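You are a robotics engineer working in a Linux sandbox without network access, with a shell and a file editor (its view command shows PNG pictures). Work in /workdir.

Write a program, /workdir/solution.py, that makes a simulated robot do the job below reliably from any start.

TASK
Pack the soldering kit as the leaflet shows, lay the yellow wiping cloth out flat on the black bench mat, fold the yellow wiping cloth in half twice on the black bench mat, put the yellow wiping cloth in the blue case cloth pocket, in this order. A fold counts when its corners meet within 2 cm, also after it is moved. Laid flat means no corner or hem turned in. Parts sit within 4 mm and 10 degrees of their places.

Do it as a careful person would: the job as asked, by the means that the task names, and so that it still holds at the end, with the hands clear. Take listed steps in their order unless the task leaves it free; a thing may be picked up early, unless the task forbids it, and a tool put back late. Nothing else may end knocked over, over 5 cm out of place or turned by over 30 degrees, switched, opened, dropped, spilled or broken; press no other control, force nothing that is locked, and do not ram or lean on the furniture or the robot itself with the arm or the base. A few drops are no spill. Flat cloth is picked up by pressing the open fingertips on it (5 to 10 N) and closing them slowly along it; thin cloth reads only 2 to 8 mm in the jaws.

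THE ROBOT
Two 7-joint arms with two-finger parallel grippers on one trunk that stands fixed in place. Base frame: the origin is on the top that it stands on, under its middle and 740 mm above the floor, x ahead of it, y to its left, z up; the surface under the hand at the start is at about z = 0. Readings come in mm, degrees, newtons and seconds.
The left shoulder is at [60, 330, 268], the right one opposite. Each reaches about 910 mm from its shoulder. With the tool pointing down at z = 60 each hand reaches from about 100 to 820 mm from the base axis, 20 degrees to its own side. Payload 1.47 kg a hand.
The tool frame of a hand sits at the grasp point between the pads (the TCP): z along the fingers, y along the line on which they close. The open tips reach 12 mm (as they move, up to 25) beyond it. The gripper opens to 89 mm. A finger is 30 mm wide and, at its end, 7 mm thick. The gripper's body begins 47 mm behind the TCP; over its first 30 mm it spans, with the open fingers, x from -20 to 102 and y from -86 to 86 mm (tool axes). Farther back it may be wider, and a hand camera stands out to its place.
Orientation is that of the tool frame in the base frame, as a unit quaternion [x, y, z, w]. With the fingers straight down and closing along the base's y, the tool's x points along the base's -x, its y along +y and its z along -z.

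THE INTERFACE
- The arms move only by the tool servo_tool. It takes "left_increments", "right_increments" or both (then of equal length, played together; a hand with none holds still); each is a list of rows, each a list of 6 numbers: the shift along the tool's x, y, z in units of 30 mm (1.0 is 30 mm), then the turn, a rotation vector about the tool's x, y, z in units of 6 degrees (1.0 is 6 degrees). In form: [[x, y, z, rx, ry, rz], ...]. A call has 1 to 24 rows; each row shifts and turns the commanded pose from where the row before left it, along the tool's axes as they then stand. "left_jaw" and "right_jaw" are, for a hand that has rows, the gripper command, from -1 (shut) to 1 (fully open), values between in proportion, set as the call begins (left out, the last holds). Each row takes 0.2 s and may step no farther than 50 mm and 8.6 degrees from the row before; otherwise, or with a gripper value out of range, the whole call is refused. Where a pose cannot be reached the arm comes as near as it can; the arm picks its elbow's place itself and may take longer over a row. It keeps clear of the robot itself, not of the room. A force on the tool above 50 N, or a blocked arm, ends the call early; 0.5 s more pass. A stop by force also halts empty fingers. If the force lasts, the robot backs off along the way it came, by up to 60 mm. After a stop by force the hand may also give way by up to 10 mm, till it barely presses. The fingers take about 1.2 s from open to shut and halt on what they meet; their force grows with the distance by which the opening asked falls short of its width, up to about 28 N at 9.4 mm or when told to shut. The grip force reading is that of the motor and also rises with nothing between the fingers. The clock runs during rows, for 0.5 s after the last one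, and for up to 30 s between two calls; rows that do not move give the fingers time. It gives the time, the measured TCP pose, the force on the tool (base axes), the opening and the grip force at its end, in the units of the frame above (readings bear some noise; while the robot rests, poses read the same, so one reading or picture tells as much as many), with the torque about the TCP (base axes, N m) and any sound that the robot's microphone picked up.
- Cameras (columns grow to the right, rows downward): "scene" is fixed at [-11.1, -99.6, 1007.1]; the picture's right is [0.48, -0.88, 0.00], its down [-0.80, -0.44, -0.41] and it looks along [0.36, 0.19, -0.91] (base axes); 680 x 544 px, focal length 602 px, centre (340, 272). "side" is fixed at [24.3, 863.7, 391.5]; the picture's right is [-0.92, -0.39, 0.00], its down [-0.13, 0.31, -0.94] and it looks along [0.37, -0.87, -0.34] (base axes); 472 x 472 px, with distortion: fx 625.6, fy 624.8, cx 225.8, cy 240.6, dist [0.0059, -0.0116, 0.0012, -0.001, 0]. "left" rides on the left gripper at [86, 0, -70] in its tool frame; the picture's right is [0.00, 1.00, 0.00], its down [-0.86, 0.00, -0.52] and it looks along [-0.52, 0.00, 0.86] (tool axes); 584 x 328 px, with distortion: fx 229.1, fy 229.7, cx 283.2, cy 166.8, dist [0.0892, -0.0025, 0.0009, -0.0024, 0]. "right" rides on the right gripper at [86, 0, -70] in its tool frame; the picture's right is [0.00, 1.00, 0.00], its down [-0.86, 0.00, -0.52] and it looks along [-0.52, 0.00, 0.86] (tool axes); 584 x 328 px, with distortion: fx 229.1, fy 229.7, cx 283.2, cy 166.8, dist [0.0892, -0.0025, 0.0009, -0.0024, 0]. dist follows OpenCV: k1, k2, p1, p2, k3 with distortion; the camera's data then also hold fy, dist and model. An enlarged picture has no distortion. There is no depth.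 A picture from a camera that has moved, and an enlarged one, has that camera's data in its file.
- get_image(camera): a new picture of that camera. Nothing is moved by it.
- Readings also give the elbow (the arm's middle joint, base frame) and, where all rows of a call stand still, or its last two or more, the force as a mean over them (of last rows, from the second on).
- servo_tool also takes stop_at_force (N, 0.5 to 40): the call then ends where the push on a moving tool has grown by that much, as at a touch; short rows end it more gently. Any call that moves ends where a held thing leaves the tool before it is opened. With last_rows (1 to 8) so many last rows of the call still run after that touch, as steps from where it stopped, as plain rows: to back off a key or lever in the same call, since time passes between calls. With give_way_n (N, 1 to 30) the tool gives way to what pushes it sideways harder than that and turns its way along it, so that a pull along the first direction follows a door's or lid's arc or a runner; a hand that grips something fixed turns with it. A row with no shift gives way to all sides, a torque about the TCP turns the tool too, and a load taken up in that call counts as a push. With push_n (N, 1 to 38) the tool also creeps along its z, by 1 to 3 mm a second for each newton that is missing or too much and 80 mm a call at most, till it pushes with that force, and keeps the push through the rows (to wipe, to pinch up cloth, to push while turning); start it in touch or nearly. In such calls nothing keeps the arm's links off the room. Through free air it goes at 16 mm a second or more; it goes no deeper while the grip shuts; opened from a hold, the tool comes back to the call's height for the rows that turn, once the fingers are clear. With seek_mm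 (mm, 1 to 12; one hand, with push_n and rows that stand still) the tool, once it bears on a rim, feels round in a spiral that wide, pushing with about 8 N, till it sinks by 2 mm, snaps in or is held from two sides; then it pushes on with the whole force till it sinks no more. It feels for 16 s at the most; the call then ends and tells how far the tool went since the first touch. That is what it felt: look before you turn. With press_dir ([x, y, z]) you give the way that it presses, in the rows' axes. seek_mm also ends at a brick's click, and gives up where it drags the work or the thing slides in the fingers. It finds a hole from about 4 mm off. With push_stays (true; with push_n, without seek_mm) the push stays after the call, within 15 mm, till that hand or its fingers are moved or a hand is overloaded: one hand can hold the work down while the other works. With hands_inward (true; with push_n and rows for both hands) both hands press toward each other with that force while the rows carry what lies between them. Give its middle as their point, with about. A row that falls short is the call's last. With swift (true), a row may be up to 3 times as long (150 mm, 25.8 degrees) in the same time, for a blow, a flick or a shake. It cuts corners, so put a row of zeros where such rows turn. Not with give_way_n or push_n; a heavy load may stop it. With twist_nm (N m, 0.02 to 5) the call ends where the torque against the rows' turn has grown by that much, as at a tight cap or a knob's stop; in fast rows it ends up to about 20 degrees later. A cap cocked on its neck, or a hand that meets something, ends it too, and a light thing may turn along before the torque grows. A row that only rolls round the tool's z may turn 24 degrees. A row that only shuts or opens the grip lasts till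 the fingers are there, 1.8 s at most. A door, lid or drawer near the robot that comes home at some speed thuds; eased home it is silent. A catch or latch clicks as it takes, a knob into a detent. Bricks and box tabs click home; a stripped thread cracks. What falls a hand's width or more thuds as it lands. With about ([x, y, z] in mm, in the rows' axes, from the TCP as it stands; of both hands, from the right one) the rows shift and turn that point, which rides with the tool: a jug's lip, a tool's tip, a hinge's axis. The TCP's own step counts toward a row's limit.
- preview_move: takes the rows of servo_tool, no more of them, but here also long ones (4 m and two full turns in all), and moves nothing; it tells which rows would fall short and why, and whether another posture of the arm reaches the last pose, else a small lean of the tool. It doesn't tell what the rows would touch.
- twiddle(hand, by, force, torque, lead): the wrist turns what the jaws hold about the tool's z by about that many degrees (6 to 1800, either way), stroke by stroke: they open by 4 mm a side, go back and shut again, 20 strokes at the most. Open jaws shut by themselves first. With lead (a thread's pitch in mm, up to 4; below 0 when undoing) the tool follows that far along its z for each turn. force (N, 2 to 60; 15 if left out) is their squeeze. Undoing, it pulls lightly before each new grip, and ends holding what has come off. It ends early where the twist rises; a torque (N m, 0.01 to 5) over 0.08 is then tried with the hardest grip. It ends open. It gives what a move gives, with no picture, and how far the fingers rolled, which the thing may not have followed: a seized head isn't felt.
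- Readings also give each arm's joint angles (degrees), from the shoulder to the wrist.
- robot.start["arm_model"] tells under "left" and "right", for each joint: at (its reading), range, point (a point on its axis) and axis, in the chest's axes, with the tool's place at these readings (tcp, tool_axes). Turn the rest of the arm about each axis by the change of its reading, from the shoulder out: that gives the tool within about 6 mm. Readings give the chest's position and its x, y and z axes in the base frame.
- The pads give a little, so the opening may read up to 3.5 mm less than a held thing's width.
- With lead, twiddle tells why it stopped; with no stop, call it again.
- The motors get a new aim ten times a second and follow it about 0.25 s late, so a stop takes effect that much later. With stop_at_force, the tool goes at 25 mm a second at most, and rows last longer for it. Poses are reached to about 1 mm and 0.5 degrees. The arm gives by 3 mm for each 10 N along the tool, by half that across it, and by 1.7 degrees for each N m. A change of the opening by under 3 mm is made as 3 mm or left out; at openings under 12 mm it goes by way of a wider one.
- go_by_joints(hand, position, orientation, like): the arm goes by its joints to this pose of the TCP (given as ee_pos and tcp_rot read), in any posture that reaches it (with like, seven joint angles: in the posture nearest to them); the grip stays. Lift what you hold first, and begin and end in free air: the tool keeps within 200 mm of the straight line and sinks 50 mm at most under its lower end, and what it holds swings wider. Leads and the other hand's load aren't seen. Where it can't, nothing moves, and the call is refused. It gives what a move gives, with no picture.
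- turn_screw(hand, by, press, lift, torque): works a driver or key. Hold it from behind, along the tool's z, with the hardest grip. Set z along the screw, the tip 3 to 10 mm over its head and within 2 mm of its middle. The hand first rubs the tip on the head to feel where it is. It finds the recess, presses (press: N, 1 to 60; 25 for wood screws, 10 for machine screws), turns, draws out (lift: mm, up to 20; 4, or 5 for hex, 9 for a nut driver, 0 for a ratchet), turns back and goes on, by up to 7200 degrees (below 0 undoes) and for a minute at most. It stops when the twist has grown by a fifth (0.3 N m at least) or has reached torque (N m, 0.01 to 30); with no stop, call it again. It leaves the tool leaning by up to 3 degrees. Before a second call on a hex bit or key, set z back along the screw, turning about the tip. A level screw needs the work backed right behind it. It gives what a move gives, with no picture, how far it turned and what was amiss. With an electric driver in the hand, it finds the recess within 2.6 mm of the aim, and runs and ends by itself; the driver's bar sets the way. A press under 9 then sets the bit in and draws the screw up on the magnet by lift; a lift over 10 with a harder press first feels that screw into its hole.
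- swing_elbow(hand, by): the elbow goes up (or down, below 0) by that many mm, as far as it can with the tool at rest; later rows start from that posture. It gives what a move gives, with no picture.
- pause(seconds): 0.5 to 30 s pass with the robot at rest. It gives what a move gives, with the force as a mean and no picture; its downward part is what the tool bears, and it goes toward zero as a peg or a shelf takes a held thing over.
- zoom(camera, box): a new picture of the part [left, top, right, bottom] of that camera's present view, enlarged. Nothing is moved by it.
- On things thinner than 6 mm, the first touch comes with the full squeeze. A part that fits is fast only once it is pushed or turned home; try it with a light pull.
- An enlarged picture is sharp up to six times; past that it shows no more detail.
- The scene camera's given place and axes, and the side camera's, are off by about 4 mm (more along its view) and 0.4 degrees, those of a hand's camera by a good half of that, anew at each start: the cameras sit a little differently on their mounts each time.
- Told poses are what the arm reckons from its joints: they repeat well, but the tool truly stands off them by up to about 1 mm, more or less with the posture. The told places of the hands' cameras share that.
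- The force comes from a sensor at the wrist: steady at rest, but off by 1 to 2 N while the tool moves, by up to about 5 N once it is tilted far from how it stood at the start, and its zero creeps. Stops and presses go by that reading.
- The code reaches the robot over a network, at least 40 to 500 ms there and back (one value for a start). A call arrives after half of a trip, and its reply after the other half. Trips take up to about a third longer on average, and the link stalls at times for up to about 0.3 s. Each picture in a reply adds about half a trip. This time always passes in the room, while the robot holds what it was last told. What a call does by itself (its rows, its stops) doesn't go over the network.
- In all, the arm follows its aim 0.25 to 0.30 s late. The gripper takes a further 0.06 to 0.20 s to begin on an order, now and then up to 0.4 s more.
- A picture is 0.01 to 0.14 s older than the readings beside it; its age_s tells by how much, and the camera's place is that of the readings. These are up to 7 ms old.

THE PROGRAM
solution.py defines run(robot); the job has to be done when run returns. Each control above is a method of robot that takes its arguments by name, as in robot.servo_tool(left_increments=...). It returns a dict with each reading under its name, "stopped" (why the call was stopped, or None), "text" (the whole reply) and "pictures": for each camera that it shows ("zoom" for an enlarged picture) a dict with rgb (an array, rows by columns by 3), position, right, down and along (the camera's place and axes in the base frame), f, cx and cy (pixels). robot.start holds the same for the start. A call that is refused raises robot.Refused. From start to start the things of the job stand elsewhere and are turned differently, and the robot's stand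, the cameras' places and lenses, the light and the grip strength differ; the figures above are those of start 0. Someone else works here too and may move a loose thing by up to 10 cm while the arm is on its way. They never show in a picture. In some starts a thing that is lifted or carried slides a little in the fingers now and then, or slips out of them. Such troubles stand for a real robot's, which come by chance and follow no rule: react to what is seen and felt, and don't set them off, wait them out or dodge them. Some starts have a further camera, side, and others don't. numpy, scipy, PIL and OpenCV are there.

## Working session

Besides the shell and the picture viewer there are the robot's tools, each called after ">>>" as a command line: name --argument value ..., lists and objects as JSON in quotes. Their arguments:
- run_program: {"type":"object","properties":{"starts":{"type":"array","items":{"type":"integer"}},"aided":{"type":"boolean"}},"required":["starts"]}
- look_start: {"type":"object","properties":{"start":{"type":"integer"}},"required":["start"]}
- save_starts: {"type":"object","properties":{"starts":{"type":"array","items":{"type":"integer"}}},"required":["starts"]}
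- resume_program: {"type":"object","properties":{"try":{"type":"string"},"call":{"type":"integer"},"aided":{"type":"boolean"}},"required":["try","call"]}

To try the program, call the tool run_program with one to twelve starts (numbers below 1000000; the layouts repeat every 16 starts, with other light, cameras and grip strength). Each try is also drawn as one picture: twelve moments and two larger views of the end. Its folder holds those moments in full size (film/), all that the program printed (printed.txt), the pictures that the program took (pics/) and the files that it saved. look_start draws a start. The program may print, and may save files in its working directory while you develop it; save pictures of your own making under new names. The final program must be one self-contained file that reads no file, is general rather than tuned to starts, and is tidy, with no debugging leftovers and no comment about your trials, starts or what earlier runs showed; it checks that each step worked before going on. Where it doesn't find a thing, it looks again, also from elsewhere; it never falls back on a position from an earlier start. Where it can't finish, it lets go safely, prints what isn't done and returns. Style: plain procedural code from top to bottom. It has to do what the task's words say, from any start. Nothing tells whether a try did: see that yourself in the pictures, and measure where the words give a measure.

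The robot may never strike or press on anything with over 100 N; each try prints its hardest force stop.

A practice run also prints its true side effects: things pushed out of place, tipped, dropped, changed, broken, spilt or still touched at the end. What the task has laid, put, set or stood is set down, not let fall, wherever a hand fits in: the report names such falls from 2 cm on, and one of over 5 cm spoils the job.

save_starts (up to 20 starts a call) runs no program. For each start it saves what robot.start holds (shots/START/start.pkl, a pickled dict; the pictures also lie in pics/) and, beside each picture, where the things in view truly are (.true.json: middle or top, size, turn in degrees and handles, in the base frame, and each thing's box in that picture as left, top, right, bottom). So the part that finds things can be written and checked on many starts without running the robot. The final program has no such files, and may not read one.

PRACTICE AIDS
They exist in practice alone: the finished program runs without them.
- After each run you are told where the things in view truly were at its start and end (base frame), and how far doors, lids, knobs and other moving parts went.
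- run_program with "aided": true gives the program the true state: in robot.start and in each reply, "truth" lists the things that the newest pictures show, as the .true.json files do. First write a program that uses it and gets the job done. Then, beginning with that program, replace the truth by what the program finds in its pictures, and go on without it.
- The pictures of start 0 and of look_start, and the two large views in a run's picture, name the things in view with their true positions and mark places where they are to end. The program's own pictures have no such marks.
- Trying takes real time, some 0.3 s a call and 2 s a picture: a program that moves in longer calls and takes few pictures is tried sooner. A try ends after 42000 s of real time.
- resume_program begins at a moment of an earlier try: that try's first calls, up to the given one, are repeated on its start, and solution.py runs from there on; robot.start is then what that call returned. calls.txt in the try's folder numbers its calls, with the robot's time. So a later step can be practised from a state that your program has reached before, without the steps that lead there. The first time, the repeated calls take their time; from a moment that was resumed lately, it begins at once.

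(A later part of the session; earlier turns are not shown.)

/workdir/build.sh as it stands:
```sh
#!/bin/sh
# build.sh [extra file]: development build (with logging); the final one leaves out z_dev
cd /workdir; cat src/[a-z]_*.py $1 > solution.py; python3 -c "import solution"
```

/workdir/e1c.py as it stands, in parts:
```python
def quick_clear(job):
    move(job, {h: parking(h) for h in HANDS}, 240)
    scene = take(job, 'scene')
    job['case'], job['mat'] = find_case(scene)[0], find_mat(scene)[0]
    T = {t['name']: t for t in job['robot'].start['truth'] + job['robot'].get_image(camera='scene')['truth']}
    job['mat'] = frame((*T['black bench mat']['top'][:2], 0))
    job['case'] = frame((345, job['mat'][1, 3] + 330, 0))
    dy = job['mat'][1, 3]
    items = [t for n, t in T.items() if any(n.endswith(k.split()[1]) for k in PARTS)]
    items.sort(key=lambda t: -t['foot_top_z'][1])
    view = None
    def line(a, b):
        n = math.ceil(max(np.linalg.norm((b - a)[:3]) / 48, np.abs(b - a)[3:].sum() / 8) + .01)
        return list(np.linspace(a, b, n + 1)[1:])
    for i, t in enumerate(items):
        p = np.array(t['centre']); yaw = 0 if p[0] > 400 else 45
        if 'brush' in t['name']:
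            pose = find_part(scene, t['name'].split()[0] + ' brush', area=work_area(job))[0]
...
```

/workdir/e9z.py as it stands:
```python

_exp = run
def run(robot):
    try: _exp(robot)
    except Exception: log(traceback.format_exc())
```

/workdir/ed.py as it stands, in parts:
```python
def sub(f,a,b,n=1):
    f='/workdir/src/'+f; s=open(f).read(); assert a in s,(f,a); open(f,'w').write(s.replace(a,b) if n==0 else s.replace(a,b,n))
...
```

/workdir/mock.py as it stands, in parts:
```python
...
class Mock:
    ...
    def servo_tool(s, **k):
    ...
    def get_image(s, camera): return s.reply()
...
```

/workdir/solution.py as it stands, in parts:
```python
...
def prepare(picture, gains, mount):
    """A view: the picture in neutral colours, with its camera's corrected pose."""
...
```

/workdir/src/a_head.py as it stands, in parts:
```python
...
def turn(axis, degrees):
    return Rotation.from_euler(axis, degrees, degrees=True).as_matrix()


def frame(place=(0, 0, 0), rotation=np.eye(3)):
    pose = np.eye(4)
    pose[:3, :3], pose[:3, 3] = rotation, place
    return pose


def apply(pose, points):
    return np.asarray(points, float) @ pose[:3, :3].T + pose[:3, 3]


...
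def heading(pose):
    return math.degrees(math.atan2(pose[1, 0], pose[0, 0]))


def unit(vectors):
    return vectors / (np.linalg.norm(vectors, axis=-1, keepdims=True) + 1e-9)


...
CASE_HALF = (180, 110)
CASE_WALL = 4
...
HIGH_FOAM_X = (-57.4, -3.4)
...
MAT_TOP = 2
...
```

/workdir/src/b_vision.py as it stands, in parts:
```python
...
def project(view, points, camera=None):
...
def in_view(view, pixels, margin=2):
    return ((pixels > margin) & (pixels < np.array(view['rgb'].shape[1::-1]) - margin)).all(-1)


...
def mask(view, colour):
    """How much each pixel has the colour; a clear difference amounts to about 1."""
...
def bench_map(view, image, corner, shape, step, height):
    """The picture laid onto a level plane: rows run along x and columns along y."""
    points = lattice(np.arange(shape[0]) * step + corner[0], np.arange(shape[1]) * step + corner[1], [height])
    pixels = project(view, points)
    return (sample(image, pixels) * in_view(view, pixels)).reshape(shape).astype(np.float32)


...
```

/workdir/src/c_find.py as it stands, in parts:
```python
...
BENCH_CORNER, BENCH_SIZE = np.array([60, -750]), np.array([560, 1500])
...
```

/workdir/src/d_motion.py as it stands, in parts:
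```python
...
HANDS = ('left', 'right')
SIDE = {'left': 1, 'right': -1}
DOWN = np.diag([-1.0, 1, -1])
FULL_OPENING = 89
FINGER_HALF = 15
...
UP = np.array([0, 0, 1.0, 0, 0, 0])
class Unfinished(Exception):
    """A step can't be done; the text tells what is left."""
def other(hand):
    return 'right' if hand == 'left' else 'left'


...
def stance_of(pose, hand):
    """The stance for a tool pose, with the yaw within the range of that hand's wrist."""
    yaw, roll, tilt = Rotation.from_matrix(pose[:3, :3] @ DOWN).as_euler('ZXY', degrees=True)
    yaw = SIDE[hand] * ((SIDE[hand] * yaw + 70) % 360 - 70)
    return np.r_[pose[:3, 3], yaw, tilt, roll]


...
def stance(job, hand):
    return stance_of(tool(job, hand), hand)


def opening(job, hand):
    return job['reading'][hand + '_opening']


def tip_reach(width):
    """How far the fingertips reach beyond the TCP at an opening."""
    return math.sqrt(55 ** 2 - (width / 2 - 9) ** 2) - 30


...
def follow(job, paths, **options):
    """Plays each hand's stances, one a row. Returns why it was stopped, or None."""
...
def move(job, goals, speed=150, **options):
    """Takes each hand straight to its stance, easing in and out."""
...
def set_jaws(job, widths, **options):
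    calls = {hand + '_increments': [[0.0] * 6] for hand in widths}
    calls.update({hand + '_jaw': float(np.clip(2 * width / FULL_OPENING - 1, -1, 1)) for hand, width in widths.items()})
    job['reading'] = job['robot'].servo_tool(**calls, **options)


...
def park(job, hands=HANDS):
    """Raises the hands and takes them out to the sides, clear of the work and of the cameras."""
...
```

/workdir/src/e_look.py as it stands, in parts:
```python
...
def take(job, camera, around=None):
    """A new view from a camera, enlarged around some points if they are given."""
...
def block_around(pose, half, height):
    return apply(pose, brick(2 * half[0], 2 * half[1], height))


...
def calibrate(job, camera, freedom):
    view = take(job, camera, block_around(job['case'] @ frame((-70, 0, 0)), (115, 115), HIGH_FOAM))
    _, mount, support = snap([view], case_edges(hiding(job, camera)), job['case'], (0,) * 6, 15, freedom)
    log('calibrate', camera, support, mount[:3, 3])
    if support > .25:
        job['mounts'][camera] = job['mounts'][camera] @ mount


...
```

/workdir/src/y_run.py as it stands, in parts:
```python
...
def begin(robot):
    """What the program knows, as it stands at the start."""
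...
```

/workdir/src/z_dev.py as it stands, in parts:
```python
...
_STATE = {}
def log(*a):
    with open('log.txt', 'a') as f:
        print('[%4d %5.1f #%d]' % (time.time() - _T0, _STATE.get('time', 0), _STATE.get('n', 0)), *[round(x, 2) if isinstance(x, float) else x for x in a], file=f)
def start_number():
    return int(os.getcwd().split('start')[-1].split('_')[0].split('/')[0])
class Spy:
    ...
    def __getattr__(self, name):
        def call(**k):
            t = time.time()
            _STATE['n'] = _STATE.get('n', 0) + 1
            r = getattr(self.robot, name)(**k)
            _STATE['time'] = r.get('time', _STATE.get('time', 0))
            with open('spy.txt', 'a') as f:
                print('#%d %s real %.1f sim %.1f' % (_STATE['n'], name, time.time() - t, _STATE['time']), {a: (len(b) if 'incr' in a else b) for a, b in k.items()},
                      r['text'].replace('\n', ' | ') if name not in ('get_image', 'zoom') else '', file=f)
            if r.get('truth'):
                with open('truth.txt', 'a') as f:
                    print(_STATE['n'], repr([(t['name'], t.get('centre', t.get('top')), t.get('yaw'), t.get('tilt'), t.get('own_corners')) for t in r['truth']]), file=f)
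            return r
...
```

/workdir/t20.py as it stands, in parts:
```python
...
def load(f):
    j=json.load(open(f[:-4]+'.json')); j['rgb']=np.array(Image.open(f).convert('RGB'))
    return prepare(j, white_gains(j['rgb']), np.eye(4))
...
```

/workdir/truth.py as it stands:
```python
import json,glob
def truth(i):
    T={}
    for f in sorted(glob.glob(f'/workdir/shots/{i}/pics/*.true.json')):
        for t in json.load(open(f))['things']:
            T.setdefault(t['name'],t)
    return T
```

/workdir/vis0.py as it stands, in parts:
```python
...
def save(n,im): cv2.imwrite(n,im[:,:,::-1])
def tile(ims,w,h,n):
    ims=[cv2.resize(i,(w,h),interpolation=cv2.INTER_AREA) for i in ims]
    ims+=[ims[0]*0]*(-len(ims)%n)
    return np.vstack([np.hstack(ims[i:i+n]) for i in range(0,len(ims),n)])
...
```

View /workdir/v/m.png

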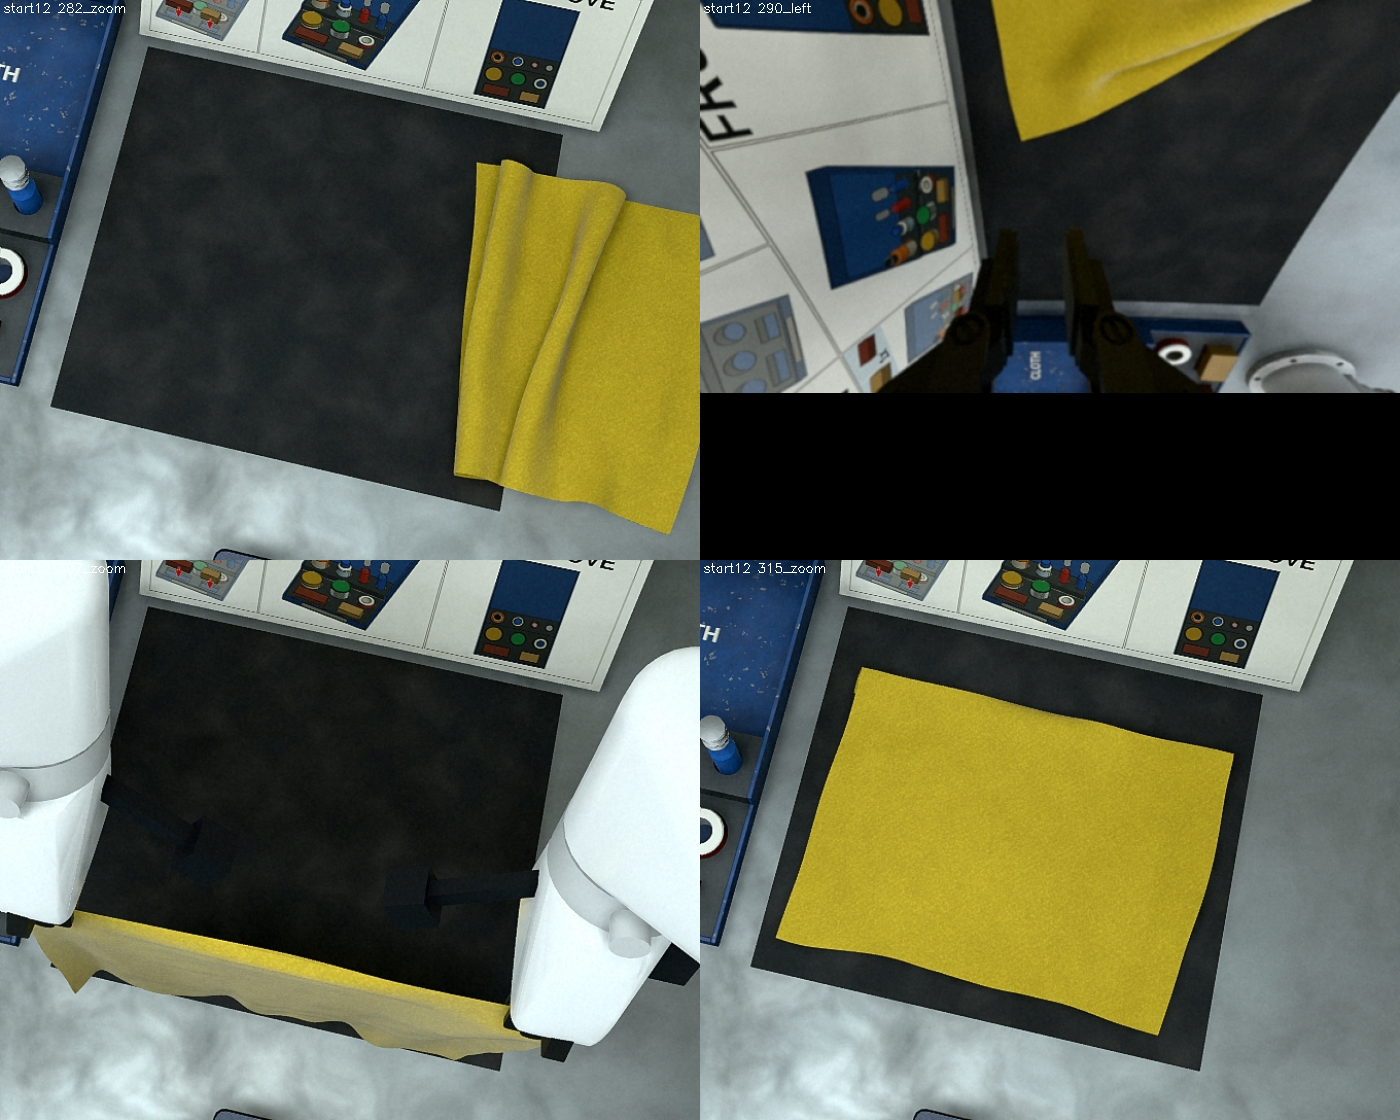

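```bash
cd /workdir
cat > src/g_cloth.py <<'E'

# ---------------------------------------------------------------- seeing the cloth

CLOTH_SIZE = np.array([278, 336])
LAYER = 1.5
# The corners are listed near left, near right, far right, far left.
CORNER_SIGNS = np.array([[-1, 1], [-1, -1], [1, -1], [1, 1]])
# Each side of the cloth: its outward direction, and each hand's corner of it.
SIDES = {'left': ((0, 1), {'right': 0, 'left': 3}), 'right': ((0, -1), {'right': 1, 'left': 2}),
         'near': ((-1, 0), {'left': 0, 'right': 1}), 'far': ((1, 0), {'left': 3, 'right': 2})}


def cloth_rim(view, height):
    """The rim of the largest yellow patch in a view, on a level plane; None unless it is seen whole."""
    shape = tuple(BENCH_SIZE // 2)
    plan = (bench_map(view, mask(view, 'yellow'), BENCH_CORNER, shape, 2, height) > .5).astype(np.uint8)
    plan = cv2.morphologyEx(cv2.morphologyEx(plan, cv2.MORPH_CLOSE, np.ones((3, 3))), cv2.MORPH_OPEN, np.ones((3, 3)))
    rim = max(cv2.findContours(plan, cv2.RETR_EXTERNAL, cv2.CHAIN_APPROX_NONE)[0], key=cv2.contourArea, default=None)
    if rim is None or cv2.contourArea(rim) < 1500:
        return None
    rim = rim[:, 0, ::-1] * 2.0 + BENCH_CORNER
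    return rim if in_view(view, project(view, np.c_[rim, np.full(len(rim), height)]), 8).all() else None


def look_at_cloth(job, base='mat'):
    """The cloth's rim as seen from above."""
    park(job)
    rim = cloth_rim(take(job, 'scene', block_around(job[base], (200, 230), 30)), 5)
    if rim is None:
        rim = cloth_rim(take(job, 'scene'), 5)
    if rim is None:
        raise Unfinished('the cloth was not found')
    log('cloth', corners_of(rim).astype(int).tolist(), 'area %.3f' % (area_of(rim) / CLOTH_SIZE.prod()))
    truth_cloth(job)
    return rim


def corners_of(rim):
    return rim[(rim @ CORNER_SIGNS.T).argmax(0)]


def area_of(rim):
    return cv2.contourArea(rim.astype(np.float32))


def hem_places(rim, side, insets):
    """For each hand, the place on a side's hem that lies its inset away from its corner."""
    outward, indices = SIDES[side]
    corners = corners_of(rim)
    places = {}
    for hand in HANDS:
        along = unit(corners[indices[other(hand)]] - corners[indices[hand]])
        across = unit(outward - along * (along @ outward))
        offsets = rim - corners[indices[hand]] - insets[hand] * along
        depth = (offsets @ across)[np.abs(offsets @ along) < 13].max()
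        places[hand] = corners[indices[hand]] + insets[hand] * along + depth * across
    return places


# ---------------------------------------------------------------- handling the cloth

WRIST = 267
PINCH_WIDTH = 44
WIPE_WIDTH = 48


def reach_lean(hand, place, least=0):
    """How far the wrist has to lean along x and y, so that the arm neither folds up nor stretches out."""
    x, y = place[0] - 60, place[1] - 330 * SIDE[hand]
    ahead = math.sqrt(max(0, 275 ** 2 - y * y)) - x
    aside = abs(y) - math.sqrt(700 ** 2 - x * x)
    lean = np.degrees(np.arcsin(np.clip(np.array([ahead, aside]) / WRIST, 0, .7)))
    return np.array([max(lean[0], least), lean[1] * SIDE[hand]])


def tips_at(hand, place, height, yaw, width=0, slant=(0, 0)):
    """The stance with the fingertips' middle over a place and their lowest point at a height."""
    lean = reach_lean(hand, place, 12 if place[0] < 260 and abs(yaw) < 45 else 0) + slant
    rotation = Rotation.from_rotvec([-lean[1], lean[0], 0], degrees=True).as_matrix() @ turn('z', yaw) @ DOWN
    above = FINGER_HALF * abs(rotation[2, 0]) + (width / 2 + 7) * abs(rotation[2, 1])
    return stance_of(frame(np.r_[place, height + above] - rotation[:, 2] * tip_reach(width), rotation), hand)


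def jaws(hands, width):
    return {hand + '_jaw': 2 * width / FULL_OPENING - 1 for hand in hands}


def hold_still(job, hands, rows, **options):
    job['reading'] = job['robot'].servo_tool(**{hand + '_increments': [[0.0] * 6] * rows for hand in hands}, **options)
    return job['reading']['stopped']


def come_over(job, goals, width):
    """Brings the hands from above to these stances."""
    set_jaws(job, {hand: width for hand in goals})
    for lift, speed in ((150, 220), (25, 220), (0, 100)):
        stopped = move(job, {hand: goal + lift * UP for hand, goal in goals.items()}, speed)
        off = {hand: stance(job, hand) - goal - lift * UP for hand, goal in goals.items()}
        if stopped or max(np.abs(each).max() for each in off.values()) > 4:
            log('  OFF', lift, stopped, off)


def lift_off(job, hands):
    move(job, {hand: stance(job, hand) + 140 * UP for hand in hands}, 180)


def drag_side(job, rim, side, targets):
    """Presses on the two corners of one side and draws them to their targets."""
    outward, indices = SIDES[side]
    outward, corners = np.array(outward), corners_of(rim)
    starts = {hand: place - 12 * outward for hand, place in hem_places(rim, side, dict(left=18, right=18)).items()}
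    ends = {hand: starts[hand] + targets[index] - corners[index] for hand, index in indices.items()}
    yaws = {hand: 90 * SIDE[hand] * abs(outward[0]) for hand in HANDS}
    if V['sweep'] and side == 'left' and ends['right'][1] - starts['right'][1] > 150:
        come_over(job, {hand: tips_at(hand, starts[hand] + [0, 28 * (hand == 'right')], 7.5, yaws[hand]) for hand in HANDS}, 0)
        starts['right'] = starts['right'] - [0, 22]
        move(job, {'right': tips_at('right', starts['right'], 7.5, 0)}, 60)
        take(job, 'right'); truth_cloth(job, 'right')
    else:
        come_over(job, {hand: tips_at(hand, starts[hand], 8, yaws[hand]) for hand in HANDS}, 0)
    count = int(np.clip(max(np.linalg.norm(ends[hand] - starts[hand]) for hand in HANDS) / 10, 3, 24))
    if V['push']:
        stopped = hold_still(job, HANDS, 4, push_n=5)
        paths = {hand: np.array([tips_at(hand, place, 0, yaws[hand]) for place in np.linspace(starts[hand], ends[hand], count + 1)])
                 for hand in HANDS}
        log('  pressed', bool(stopped), [(stance(job, hand) - paths[hand][0])[:3] for hand in HANDS], [job['reading'][hand + '_force'] for hand in HANDS])
        stopped = follow(job, {hand: path[1:] - path[0] + stance(job, hand) for hand, path in paths.items()}, push_n=5)
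    else:
        paths = {hand: np.array([tips_at(hand, place, 1.5, yaws[hand]) for place in np.linspace(starts[hand], ends[hand], count + 1)])
                 for hand in HANDS}
        stopped = follow(job, {hand: np.vstack([path[0] + 2 * UP, path[0], path[0], path[1:]]) for hand, path in paths.items()})
    log('  dragged', side, stopped, [(stance(job, hand) - paths[hand][-1])[:3] for hand in HANDS], [job['reading'][hand + '_force'] for hand in HANDS])
    lift_off(job, HANDS)


def lay_flat(job):
    targets = apply(job['mat'], np.c_[CORNER_SIGNS * CLOTH_SIZE / 2 + [6, 0], np.zeros(4)])[:, :2]
    for attempt in range(5):
        rim = look_at_cloth(job)
        corners = corners_of(rim)
        lengths = np.linalg.norm(corners - np.roll(corners, -1, 0), axis=1)
        lacks = {side: max((targets - corners)[index] @ outward for index in indices.values())
                 for side, (outward, indices) in SIDES.items()}
        log('  lengths', lengths, lacks)
        if (lengths > np.tile(CLOTH_SIZE[::-1], 2) - 10).all() and max(lacks.values()) < 16 or attempt == 4:
            return rim
        drag_side(job, rim, max(lacks, key=lacks.get), targets)


def pinch_hem(job, places, inward, yaws, layers, width=PINCH_WIDTH):
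    """With one finger on the cloth and one beside it, each hand gathers a hem. Returns whether all hold it."""
    slant = -inward * math.degrees(math.atan((LAYER * layers - .4) / (width + 7)))
    come_over(job, {hand: tips_at(hand, place + (width / 2 - 4) * inward, 4 + 2 * layers, yaws[hand], width, slant)
                    for hand, place in places.items()}, width)
    stopped = hold_still(job, places, 3, push_n=8)
    log('  pressed', bool(stopped), [(stance(job, hand)[2:], job['reading'][hand + '_force']) for hand in places])
    steps = np.outer([1, 2, 3], np.r_[inward * (width / 2 - 3) / 3, 0, 0, 0, 0])
    stopped = follow(job, {hand: stance(job, hand) + steps for hand in places}, push_n=8, **jaws(places, 0))
    first = [(opening(job, hand), job['reading'][hand + '_grasp_force']) for hand in places]
    weak = [hand for hand in places if job['reading'][hand + '_grasp_force'] < 12]
    if weak:
        hold_still(job, weak, 1, **jaws(weak, max(opening(job, hand) for hand in weak) + 4))
        hold_still(job, weak, 1, **jaws(weak, 0))
    move(job, {hand: stance(job, hand) + 14 * UP for hand in places}, 60)
    log('  pinched', bool(stopped), first, [(opening(job, hand), job['reading'][hand + '_grasp_force']) for hand in places])
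    truth_cloth(job, 'left')
    return all(opening(job, hand) > 1.2 for hand in places)


def fold(job, rim, side, opposite, insets, layers):
    """Carries one side of the cloth over onto the opposite one."""
    starts, ends = hem_places(rim, side, insets), hem_places(rim, opposite, insets)
    way = unit(sum(ends[hand] - starts[hand] for hand in HANDS))
    skew = math.degrees(math.atan2(np.cross(np.r_[SIDES[opposite][0], 0], np.r_[way, 0])[2], way @ SIDES[opposite][0]))
    yaws = {hand: skew + (270 * SIDE[hand] if side == 'far' else 0) for hand in HANDS}
    if not pinch_hem(job, starts, way, yaws, layers):
        set_jaws(job, {hand: 40 for hand in HANDS})
        lift_off(job, HANDS)
        return False
    gathered, top = PINCH_WIDTH - 6, MAT_TOP + 2 * layers * LAYER
    span = np.mean([np.linalg.norm(ends[hand] - starts[hand]) for hand in HANDS])
    phases = np.linspace(0, np.pi, 19)[1:]
    stopped = follow(job, {hand: [tips_at(hand, starts[hand] + gathered * way + (1 - math.cos(phase)) / 2 * (ends[hand] - starts[hand] - (2 * gathered + 2) * way),
                                top + 9 + (span / 2 - 57) * abs(math.sin(phase)) ** 1.3, yaws[hand]) for phase in phases] for hand in HANDS})
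    log('  over', stopped, [(opening(job, hand), (stance(job, hand) - tips_at(hand, ends[hand] - (gathered + 2) * way, top + 9, yaws[hand]))[:3]) for hand in HANDS])
    truth_cloth(job, 'left')
    stopped = follow(job, {hand: [tips_at(hand, ends[hand] + ahead * way, top + V['wipe'], yaws[hand], WIPE_WIDTH) for ahead in (-34, -28, -22, -22, -12, -2, 8, 18, 26)]
                 for hand in HANDS}, **jaws(HANDS, WIPE_WIDTH))
    log('  wiped', stopped, [job['reading'][hand + '_force'] for hand in HANDS])
    lift_off(job, HANDS)
    return True


def stow(job, rim):
    """Takes the folded cloth by its last fold and lays it in the pocket."""
    corners = corners_of(rim)
    half = np.linalg.norm(corners[3] - corners[2]) / 2
    place = hem_places(rim, 'far', dict(left=half, right=half))['left']
    way = unit(corners[0] + corners[1] - corners[2] - corners[3])
    length = np.linalg.norm(corners[0] + corners[1] - corners[2] - corners[3]) / 2
    width = V['W4']
    if not pinch_hem(job, {'left': place}, way, {'left': math.degrees(math.atan2(way[1], way[0])) % 360 - 90}, 4, width):
        return False
    hanging = length - (width - 6)
    pocket = job['case'] @ frame(((HIGH_FOAM_X[1] + CASE_HALF[0] - CASE_WALL) / 2, 0, 0))
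    yaw = 90 + heading(pocket)

    def over_pocket(x, height, width=0):
        return tips_at('left', apply(pocket, (x - length / 2, 0, 0))[:2], height, yaw, width)
    here = stance(job, 'left')
    move(job, {'left': here + np.r_[way * hanging * .6, hanging - 10, 0, 0, 0]}, 100)
    move(job, {'left': here + np.r_[way * hanging * .6, hanging + 60, 0, 0, 0]}, 100)
    log('  hanging', opening(job, 'left')); truth_cloth(job, 'scene')
    high = over_pocket(40, hanging + 70)
    move(job, {'left': np.r_[high[0], stance(job, 'left')[1], high[2:]]}, 120)
    move(job, {'left': high}, 120)
    move(job, {'left': over_pocket(5, hanging + 30)}, 80)
    truth_cloth(job, 'scene')
    follow(job, {'left': [over_pocket(x, z) for x, z in np.vstack([np.linspace((5, hanging + 30), (12, hanging), 4)[1:], np.linspace((12, hanging), (hanging, 20), 10)[1:]])]})
    truth_cloth(job, 'left')
    set_jaws(job, {'left': 44})
    lift_off(job, ['left'])
    return True


def fold_and_stow(job):
    rim = lay_flat(job)
    if not fold(job, rim, 'left', 'right', dict(left=17, right=17), 1):
        return
    rim = look_at_cloth(job)
    if not fold(job, rim, 'far', 'near', dict(left=25, right=22), 2):
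        return
    rim = look_at_cloth(job)
    stow(job, rim)
    look_at_cloth(job, 'case')
E
cat >> src/z_dev.py <<'E'
V = dict(sweep=0, push=1, wipe=5, W4=56)
def truth_cloth(job, camera=None):
    r = job['robot'].get_image(camera=camera) if camera else _STATE.get('last', {})
    for t in r.get('truth') or []:
        if t['name'] == 'yellow wiping cloth':
            log('     true', np.array(t['own_corners']).astype(int).tolist(), t.get('top_z'), t.get('lies_open'))
            return np.array(t['own_corners'])
E
python3 - <<'E'
from ed import sub
sub('z_dev.py', "            _STATE['time'] = r.get", "            _STATE['last'] = r\n            _STATE['time'] = r.get") if False else None
import re
s=open('src/z_dev.py').read()
s=s.replace("            _STATE['time'] = r.get","            _STATE['last'] = r\n            _STATE['time'] = r.get")
open('src/z_dev.py','w').write(s)
E
cat ed.py; cat mock.py; sed -n '1,36p' e1c.py > qc.py; tail -4 qc.py
```

```text
def sub(f,a,b,n=1):
    f='/workdir/src/'+f; s=open(f).read(); assert a in s,(f,a); open(f,'w').write(s.replace(a,b) if n==0 else s.replace(a,b,n))
def between(f,a,b,new):
    f='/workdir/src/'+f; s=open(f).read(); i=s.index(a); j=s.index(b,i) if b else len(s); open(f,'w').write(s[:i]+new+s[j:])
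"""Dry run of solution.py against a kinematic stand-in (start pictures only)."""
import pickle, sys, os, json, glob, numpy as np
from scipy.spatial.transform import Rotation as R
class Mock:
    class Refused(Exception): pass
    def __init__(s, n):
        s.start = pickle.load(open('/workdir/shots/%d/start.pkl' % n, 'rb'))
        d = json.load(open(glob.glob('/workdir/shots/%d/pics/*scene*.true.json' % n)[0]))
        s.start['truth'] = d if isinstance(d, list) else d['things']
        s.r = dict(s.start); s.r['stopped'] = None
    def reply(s, **k): return {**s.r, 'text': '', **k}
    def servo_tool(s, **k):
        lens = {len(k[h + '_increments']) for h in ('left', 'right') if h + '_increments' in k}
        assert len(lens) == 1 and 1 <= max(lens) <= 24, lens
        for h in ('left', 'right'):
            p, q = np.array(s.r[h + '_ee_pos'], float), R.from_quat(s.r[h + '_tcp_rot'])
            for row in k.get(h + '_increments', []):
                row = np.array(row)
                if np.linalg.norm(row[:3]) * 30 > 50 or np.linalg.norm(row[3:]) * 6 > 8.6: raise s.Refused('row too long %s' % row)
                p = p + q.apply(row[:3] * 30); q = q * R.from_rotvec(row[3:] * 6, degrees=True)
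            s.r[h + '_ee_pos'], s.r[h + '_tcp_rot'] = p.tolist(), q.as_quat().tolist()
            if h + '_jaw' in k: s.r[h + '_opening'] = max((k[h + '_jaw'] + 1) * 44.5, 2.3)
        s.r['time'] += .5 + .2 * max(lens)
        return s.reply()
    def get_image(s, camera): return s.reply()
    def zoom(s, camera, box): return s.reply(pictures={'zoom': s.start['pictures'][camera]})
    def pause(s, seconds): return s.reply()
    def preview_move(s, **k): return s.reply()
    def go_by_joints(s, **k): return s.reply()
for n in map(int, sys.argv[1:]):
    d = '/tmp/mock/x_start%d' % n; os.makedirs(d, exist_ok=True); os.chdir(d)
    for f in glob.glob('*.txt'): os.remove(f)
    g = {}; exec(compile(open('/workdir/solution.py').read(), 'solution.py', 'exec'), g)
    m = Mock(n % 16); g['run'](m); print(n, 'ok, sim', round(m.r['time']))
    move(job, {'left': parking('left')}, 240)

def at(hand, tip, yaw, lean=(0, 0), width=0):
    """stance for a fingertip place; lean = direction*degrees that the wrist leans to"""
```

```bash
cd /workdir; sed -i 's/(-34, -28, -22, -22, -12, -2, 8, 18, 26)/(-34, -28, -22, -22, -12, -2, 8, 18)/' src/g_cloth.py
(echo 'def A(*a): return np.array(a, float)'; sed -n '1,33p' e1c.py) > qc.py
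python3 - <<'E'
s=open('/workdir/qc.py').read()
s=s.replace("    dy = job['mat'][1, 3]\n","    dy = job['mat'][1, 3]\n    calibrate(job, 'scene', (4, 4, 6, .4, .4, .4))\n")
open('/workdir/qc.py','w').write(s)
E
cat > e10.py <<'E'
def run(robot):
    n = start_number()
    V.update({0: {}, 3: dict(wipe=3), 5: dict(W4=44), 15: dict(sweep=1, W4=66), 12: dict(sweep=1, push=0, wipe=3), 8: dict(push=0), 11: dict(sweep=1, push=0), 2: dict(push=0, W4=66)}[n])
    log(V)
    job = begin(Spy(robot))
    quick_clear(job)
    fold_and_stow(job)
E
cat qc.py e10.py e9z.py > /tmp/e.py; ./build.sh /tmp/e.py; python3 mock.py 0 3 11 && cat /tmp/mock/x_start11/log.txt | cut -c1-200 | head -50
```

```text
0 ok, sim 303
3 ok, sim 305
11 ok, sim 318
[   0   0.0 #0] {'sweep': 1, 'push': 0, 'wipe': 5, 'W4': 56}
[   0   3.7 #4] calibrate scene 0.94 [ 2.4 -1.6 -3. ]
[   4  93.5 #50]   rewinding left [31.3, 11.2, 11.1, 85.9, -2.1, 83.0, -137.5]
[   4  93.5 #51]   rewinding right [-52.0, -34.2, 24.5, 124.8, 13.5, 87.1, 147.7]
[   4  93.5 #53] cloth [[194, -344], [174, -484], [440, -550], [448, -322]] area 0.579
[   4  93.5 #53]      true [[175, -348, 3], [167, -527, 1], [441, -554, 1], [446, -320, 4]] 31.0 0.64
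[   4  93.5 #53]   lengths [141.4 274.1 228.1 255. ] {'left': np.float64(312.0), 'right': np.float64(-116.0), 'near': np.float64(5.0), 'far': np.float64(27.0)}
[   4 103.8 #60]      true [[175, -348, 3], [167, -527, 1], [441, -554, 1], [446, -320, 4]] 31.0 0.64
[   4 110.2 #62]   dragged left None [array([ 0., -0.,  0.]), array([-0.,  0., -0.])] [[0.0, 0.0, 0.0], [0.0, 0.0, 0.0]]
[   4 121.2 #68]   rewinding left [31.3, 11.2, 11.1, 85.9, -2.1, 83.0, -137.5]
[   4 121.2 #69]   rewinding right [-52.0, -34.2, 24.5, 124.8, 13.5, 87.1, 147.7]
[   4 121.2 #71] cloth [[194, -344], [174, -484], [440, -550], [448, -322]] area 0.579
[   4 121.2 #71]      true [[175, -348, 3], [167, -527, 1], [441, -554, 1], [446, -320, 4]] 31.0 0.64
[   4 121.2 #71]   lengths [141.4 274.1 228.1 255. ] {'left': np.float64(312.0), 'right': np.float64(-116.0), 'near': np.float64(5.0), 'far': np.float64(27.0)}
[   4 131.5 #78]      true [[175, -348, 3], [167, -527, 1], [441, -554, 1], [446, -320, 4]] 31.0 0.64
[   4 137.9 #80]   dragged left None [array([ 0., -0.,  0.]), array([ 0.,  0., -0.])] [[0.0, 0.0, 0.0], [0.0, 0.0, 0.0]]
[   4 148.9 #86]   rewinding left [31.3, 11.2, 11.1, 85.9, -2.1, 83.0, -137.5]
[   4 148.9 #87]   rewinding right [-52.0, -34.2, 24.5, 124.8, 13.5, 87.1, 147.7]
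[   4 148.9 #89] cloth [[194, -344], [174, -484], [440, -550], [448, -322]] area 0.579
[   4 148.9 #89]      true [[175, -348, 3], [167, -527, 1], [441, -554, 1], [446, -320, 4]] 31.0 0.64
[   4 148.9 #89]   lengths [141.4 274.1 228.1 255. ] {'left': np.float64(312.0), 'right': np.float64(-116.0), 'near': np.float64(5.0), 'far': np.float64(27.0)}
[   4 159.2 #96]      true [[175, -348, 3], [167, -527, 1], [441, -554, 1], [446, -320, 4]] 31.0 0.64
[   4 165.6 #98]   dragged left None [array([ 0., -0.,  0.]), array([ 0.,  0., -0.])] [[0.0, 0.0, 0.0], [0.0, 0.0, 0.0]]
[   4 176.6 #104]   rewinding left [31.3, 11.2, 11.1, 85.9, -2.1, 83.0, -137.5]
[   4 176.6 #105]   rewinding right [-52.0, -34.2, 24.5, 124.8, 13.5, 87.1, 147.7]
[   4 176.6 #107] cloth [[194, -344], [174, -484], [440, -550], [448, -322]] area 0.579
[   4 176.6 #107]      true [[175, -348, 3], [167, -527, 1], [441, -554, 1], [446, -320, 4]] 31.0 0.64
[   4 176.6 #107]   lengths [141.4 274.1 228.1 255. ] {'left': np.float64(312.0), 'right': np.float64(-116.0), 'near': np.float64(5.0), 'far': np.float64(27.0)}
[   4 186.9 #114]      true [[175, -348, 3], [167, -527, 1], [441, -554, 1], [446, -320, 4]] 31.0 0.64
[   4 193.3 #116]   dragged left None [array([ 0., -0., -0.]), array([ 0.,  0., -0.])] [[0.0, 0.0, 0.0], [0.0, 0.0, 0.0]]
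[   4 204.3 #122]   rewinding left [31.3, 11.2, 11.1, 85.9, -2.1, 83.0, -137.5]
[   4 204.3 #123]   rewinding right [-52.0, -34.2, 24.5, 124.8, 13.5, 87.1, 147.7]
[   4 204.3 #125] cloth [[194, -344], [174, -484], [440, -550], [448, -322]] area 0.579
[   4 204.3 #125]      true [[175, -348, 3], [167, -527, 1], [441, -554, 1], [446, -320, 4]] 31.0 0.64
[   4 204.3 #125]   lengths [141.4 274.1 228.1 255. ] {'left': np.float64(312.0), 'right': np.float64(-116.0), 'near': np.float64(5.0), 'far': np.float64(27.0)}
[   4 213.8 #130]   pressed False [(array([ 37.1,  -4.8,  -1.3, -16.8]), [0.0, 0.0, 0.0]), (array([35.4, -3.8, 27.6, -3.3]), [0.0, 0.0, 0.0])]
[   4 217.2 #134]   pinched False [(2.3, 0.0), (2.3, 0.0)] [(2.3, 0.0), (2.3, 0.0)]
[   4 217.2 #135]      true [[175, -348, 3], [167, -527, 1], [441, -554, 1], [446, -320, 4]] 31.0 0.64
[   4 221.3 #136]   over None [(2.3, array([-0.,  0.,  0.])), (2.3, array([0., 0., 0.]))]
[   4 221.3 #137]      true [[175, -348, 3], [167, -527, 1], [441, -554, 1], [446, -320, 4]] 31.0 0.64
[   4 223.4 #138]   wiped None [[0.0, 0.0, 0.0], [0.0, 0.0, 0.0]]
[   4 238.3 #145]   rewinding left [31.3, 11.2, 11.1, 85.9, -2.1, 83.0, -137.5]
[   4 238.3 #146]   rewinding right [-52.0, -34.2, 24.5, 124.8, 13.5, 87.1, 147.7]
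[   5 238.3 #148] cloth [[194, -344], [174, -484], [440, -550], [448, -322]] area 0.579
[   5 238.3 #148]      true [[175, -348, 3], [167, -527, 1], [441, -554, 1], [446, -320, 4]] 31.0 0.64
[   5 251.9 #154]   pressed False [(array([ 35.7, 265. , -18.9,  -1.3]), [0.0, 0.0, 0.0]), (array([  32.9, -274.8,    0. ,    2.9]), [0.0, 0.0, 0.0])]
[   5 255.3 #158]   pinched False [(2.3, 0.0), (2.3, 0.0)] [(2.3, 0.0), (2.3, 0.0)]
[   5 255.3 #159]      true [[175, -348, 3], [167, -527, 1], [441, -554, 1], [446, -320, 4]] 31.0 0.64
[   5 259.4 #160]   over None [(2.3, array([-0.,  0., -0.])), (2.3, array([0., 0., 0.]))]
[   5 259.4 #161]      true [[175, -348, 3], [167, -527, 1], [441, -554, 1], [446, -320, 4]] 31.0 0.64
```

```bash
cd /workdir; cat rr.py dev.py | head -60; cat > t22.py <<'E'
import pickle,glob,json,cv2,numpy as np
import solution as S
from PIL import Image
out=[]
for n in (2,3,8,10,11,12,13):
    d='runs/011_start%d'%n; job=pickle.load(open(d+'/job.pkl','rb'))
    f=sorted(glob.glob(d+'/pics/*_scene.png'))[-1]; p=json.load(open(f[:-4]+'.json')); p['rgb']=np.array(Image.open(f).convert('RGB'))
    v=S.prepare(p,job['gains']['scene'],job['mounts']['scene']); rim=S.cloth_rim(v,5)
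    print(n,None if rim is None else S.corners_of(rim).astype(int).tolist())
    im=p['rgb'].copy()
    if rim is not None: cv2.polylines(im,[S.project(v,np.c_[rim,rim[:,0]*0+5]).astype(np.int32)],True,(255,0,0),1)
    out.append(im)
out.append(out[0]*0)
Image.fromarray(np.vstack([np.hstack(out[:4]),np.hstack(out[4:])])).resize((1700,680)).save('v/m.png')
E
python3 t22.py
```

```text
# replay helpers: the pictures, truths and calibrations of a run
from dev import *
import re,ast,os
def log(*a): pass
import dev; dev.log=log
class Run:
    def __init__(s,d):
        s.d=d=d if '/' in d else 'runs/'+d
        s.T={int(l.split(' ',1)[0]):{t[0]:t[1:] for t in ast.literal_eval(l.split(' ',1)[1])} for l in open(d+'/truth.txt')} if os.path.exists(d+'/truth.txt') else {}
        calls=[(int(l.split()[0][1:]),re.search(r"'camera': '(\w+)'",l).group(1)) for l in open(d+'/spy.txt') if l.split()[1] in('get_image','zoom')]
        fs=[f[:-4] for f in sorted(glob.glob(d+'/pics/*.png'),key=lambda f:int(os.path.basename(f).split('_')[0])) if '/000_' not in f]
        s.pics={n:(c,f) for (n,c),f in zip(calls,fs)}
        s.g={c:white_gains(loadpic(d+'/pics/000_'+c)['rgb']) for c in('scene','left','right')}
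        s.m={c:np.eye(4) for c in s.g}
        s.log=[(int(re.search(r'#(\d+)',l).group(1)),l.split('] ',1)[1].rstrip()) for l in open(d+'/log.txt') if l.startswith('[')]
        if os.path.exists(d+'/mounts.pkl'): s.m,s.case=lp(d+'/mounts.pkl')
    def view(s,n):
        c,f=s.pics[n]; return prepare(loadpic(f),s.g[c],s.m[c])
    def calibrate(s):
        ns=[n for n,(c,f) in s.pics.items() if 'zoom' in f][:5]
        vs=[s.view(n) for n in ns[:3]]
        s.case,s.m['left'],_=snap(vs,case_edges(),find_case(vs[-1])[0],(20,20,0,0,0,5),10,(2,2,2,.2,.2,.2))
        _,s.m['scene'],_=snap([s.view(ns[3])],case_edges(),s.case,(0,)*6,15,(4,4,6,.4,.4,.4))
        _,s.m['right'],_=snap([s.view(ns[4])],case_edges(),s.case,(0,)*6,15,(2,2,2,.2,.2,.2))
        pickle.dump((s.m,s.case),open(s.d+'/mounts.pkl','wb'))
    def true(s,n,name):
        t=s.T.get(n,{}).get(TRUE[name])
        return t and truepose(name,dict(centre=t[0],yaw=t[1]))
# offline helpers on top of the program's own sources
import glob, pickle, json
for _f in sorted(glob.glob('/workdir/src/[a-y]_*.py')): exec(compile(open(_f).read(),_f,'exec'))
from truth import truth
from vis0 import tile, save, lp, loadpic
np.set_printoptions(precision=2,suppress=True,linewidth=160)
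TRUE={'gel bottle':'heat gel bottle','gas can':'orange gas can','red brush':'red fitting brush','blue brush':'blue fitting brush','tape spool':'red tape spool','solder reel':'green solder reel','flux tin':'small flux tin','olive box':'small olive box','abrasive block':'brown abrasive block'}
def truepose(n,t):
    h=PARTS[n]['size'][2]
    if 'brush' in n: R=turn('z',t['yaw']+90)@turn('y',-90)
    else: R=turn('z',t['yaw']-90)
    return frame(t['centre'],R)@frame((0,0,-h/2))
def overlay(view,edges,pose,im=None,col=(0,255,255)):
    im=np.clip(view['rgb'],0,255).astype(np.uint8) if im is None else im
    for c,P,N in edges(view,pose):
        for u,v in project(view,apply(pose,P)): cv2.circle(im,(int((u-.5)*8),int((v-.5)*8)),6,col,-1,cv2.LINE_AA,3)
    return im
2 None
3 [[128, -44], [118, -224], [390, -248], [394, -16]]
8 [[128, -56], [124, -238], [392, -258], [398, -26]]
10 [[174, -146], [168, -322], [438, -352], [450, -120]]
11 [[178, -348], [172, -526], [442, -552], [450, -320]]
12 [[174, -146], [166, -324], [436, -352], [446, -120]]
13 [[206, -136], [196, -316], [464, -350], [480, -118]]
```

View /workdir/v/m.png

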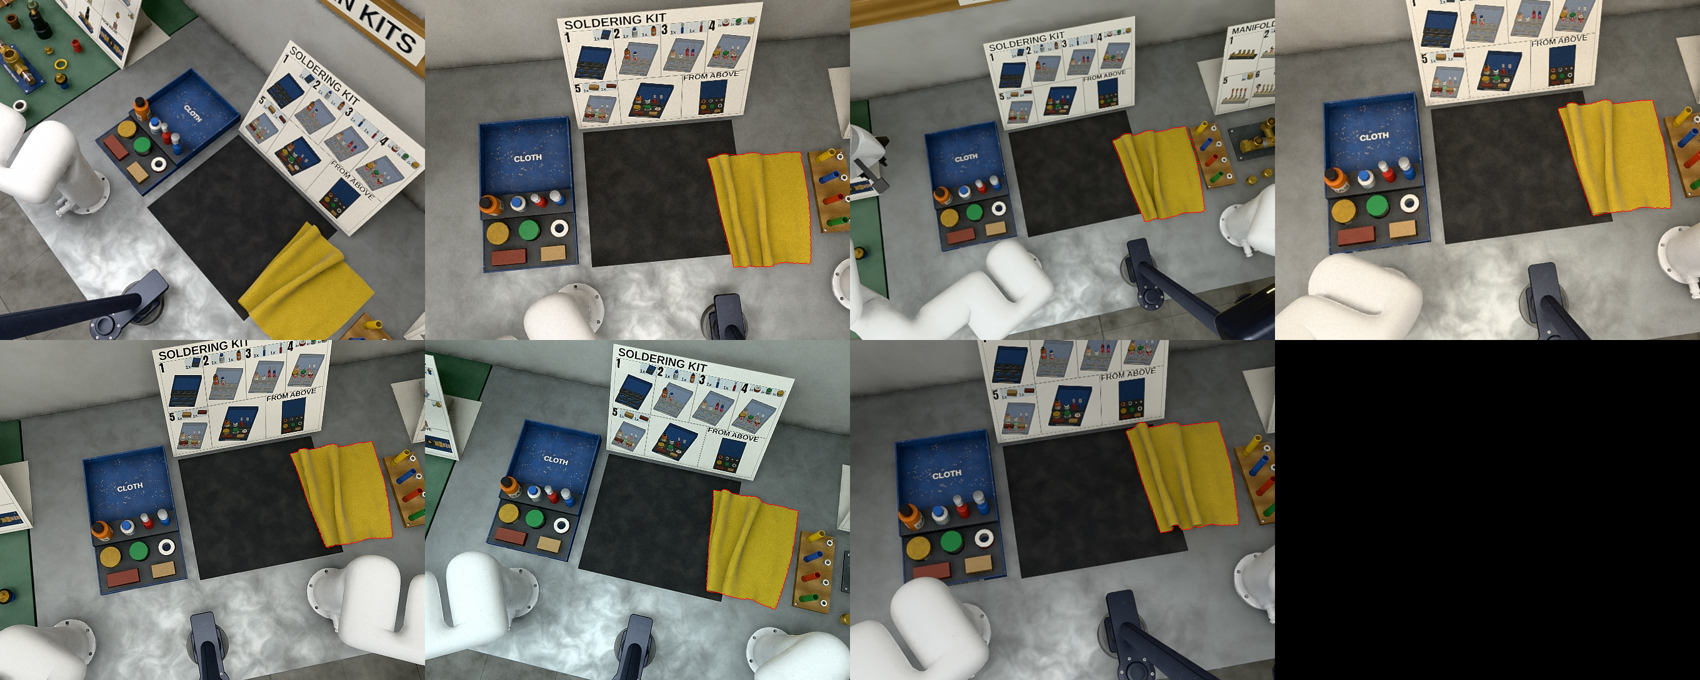

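```bash
cd /workdir; python3 - <<'E'
from ed import sub
sub('g_cloth.py',"def cloth_rim(view, height):","def cloth_rim(view, height, margin=8):")
sub('g_cloth.py',"np.full(len(rim), height)]), 8)","np.full(len(rim), height)]), margin)")
sub('g_cloth.py',"rim = cloth_rim(take(job, 'scene'), 5)","rim = cloth_rim(take(job, 'scene'), 5, -9)")
E
cat qc.py e10.py e9z.py > /tmp/e.py; ./build.sh /tmp/e.py; python3 mock.py 2 15; grep -c Trace /tmp/mock/x_start{2,15}/log.txt
```

```text
2 ok, sim 309
15 ok, sim 316
/tmp/mock/x_start2/log.txt:0
/tmp/mock/x_start15/log.txt:0
```

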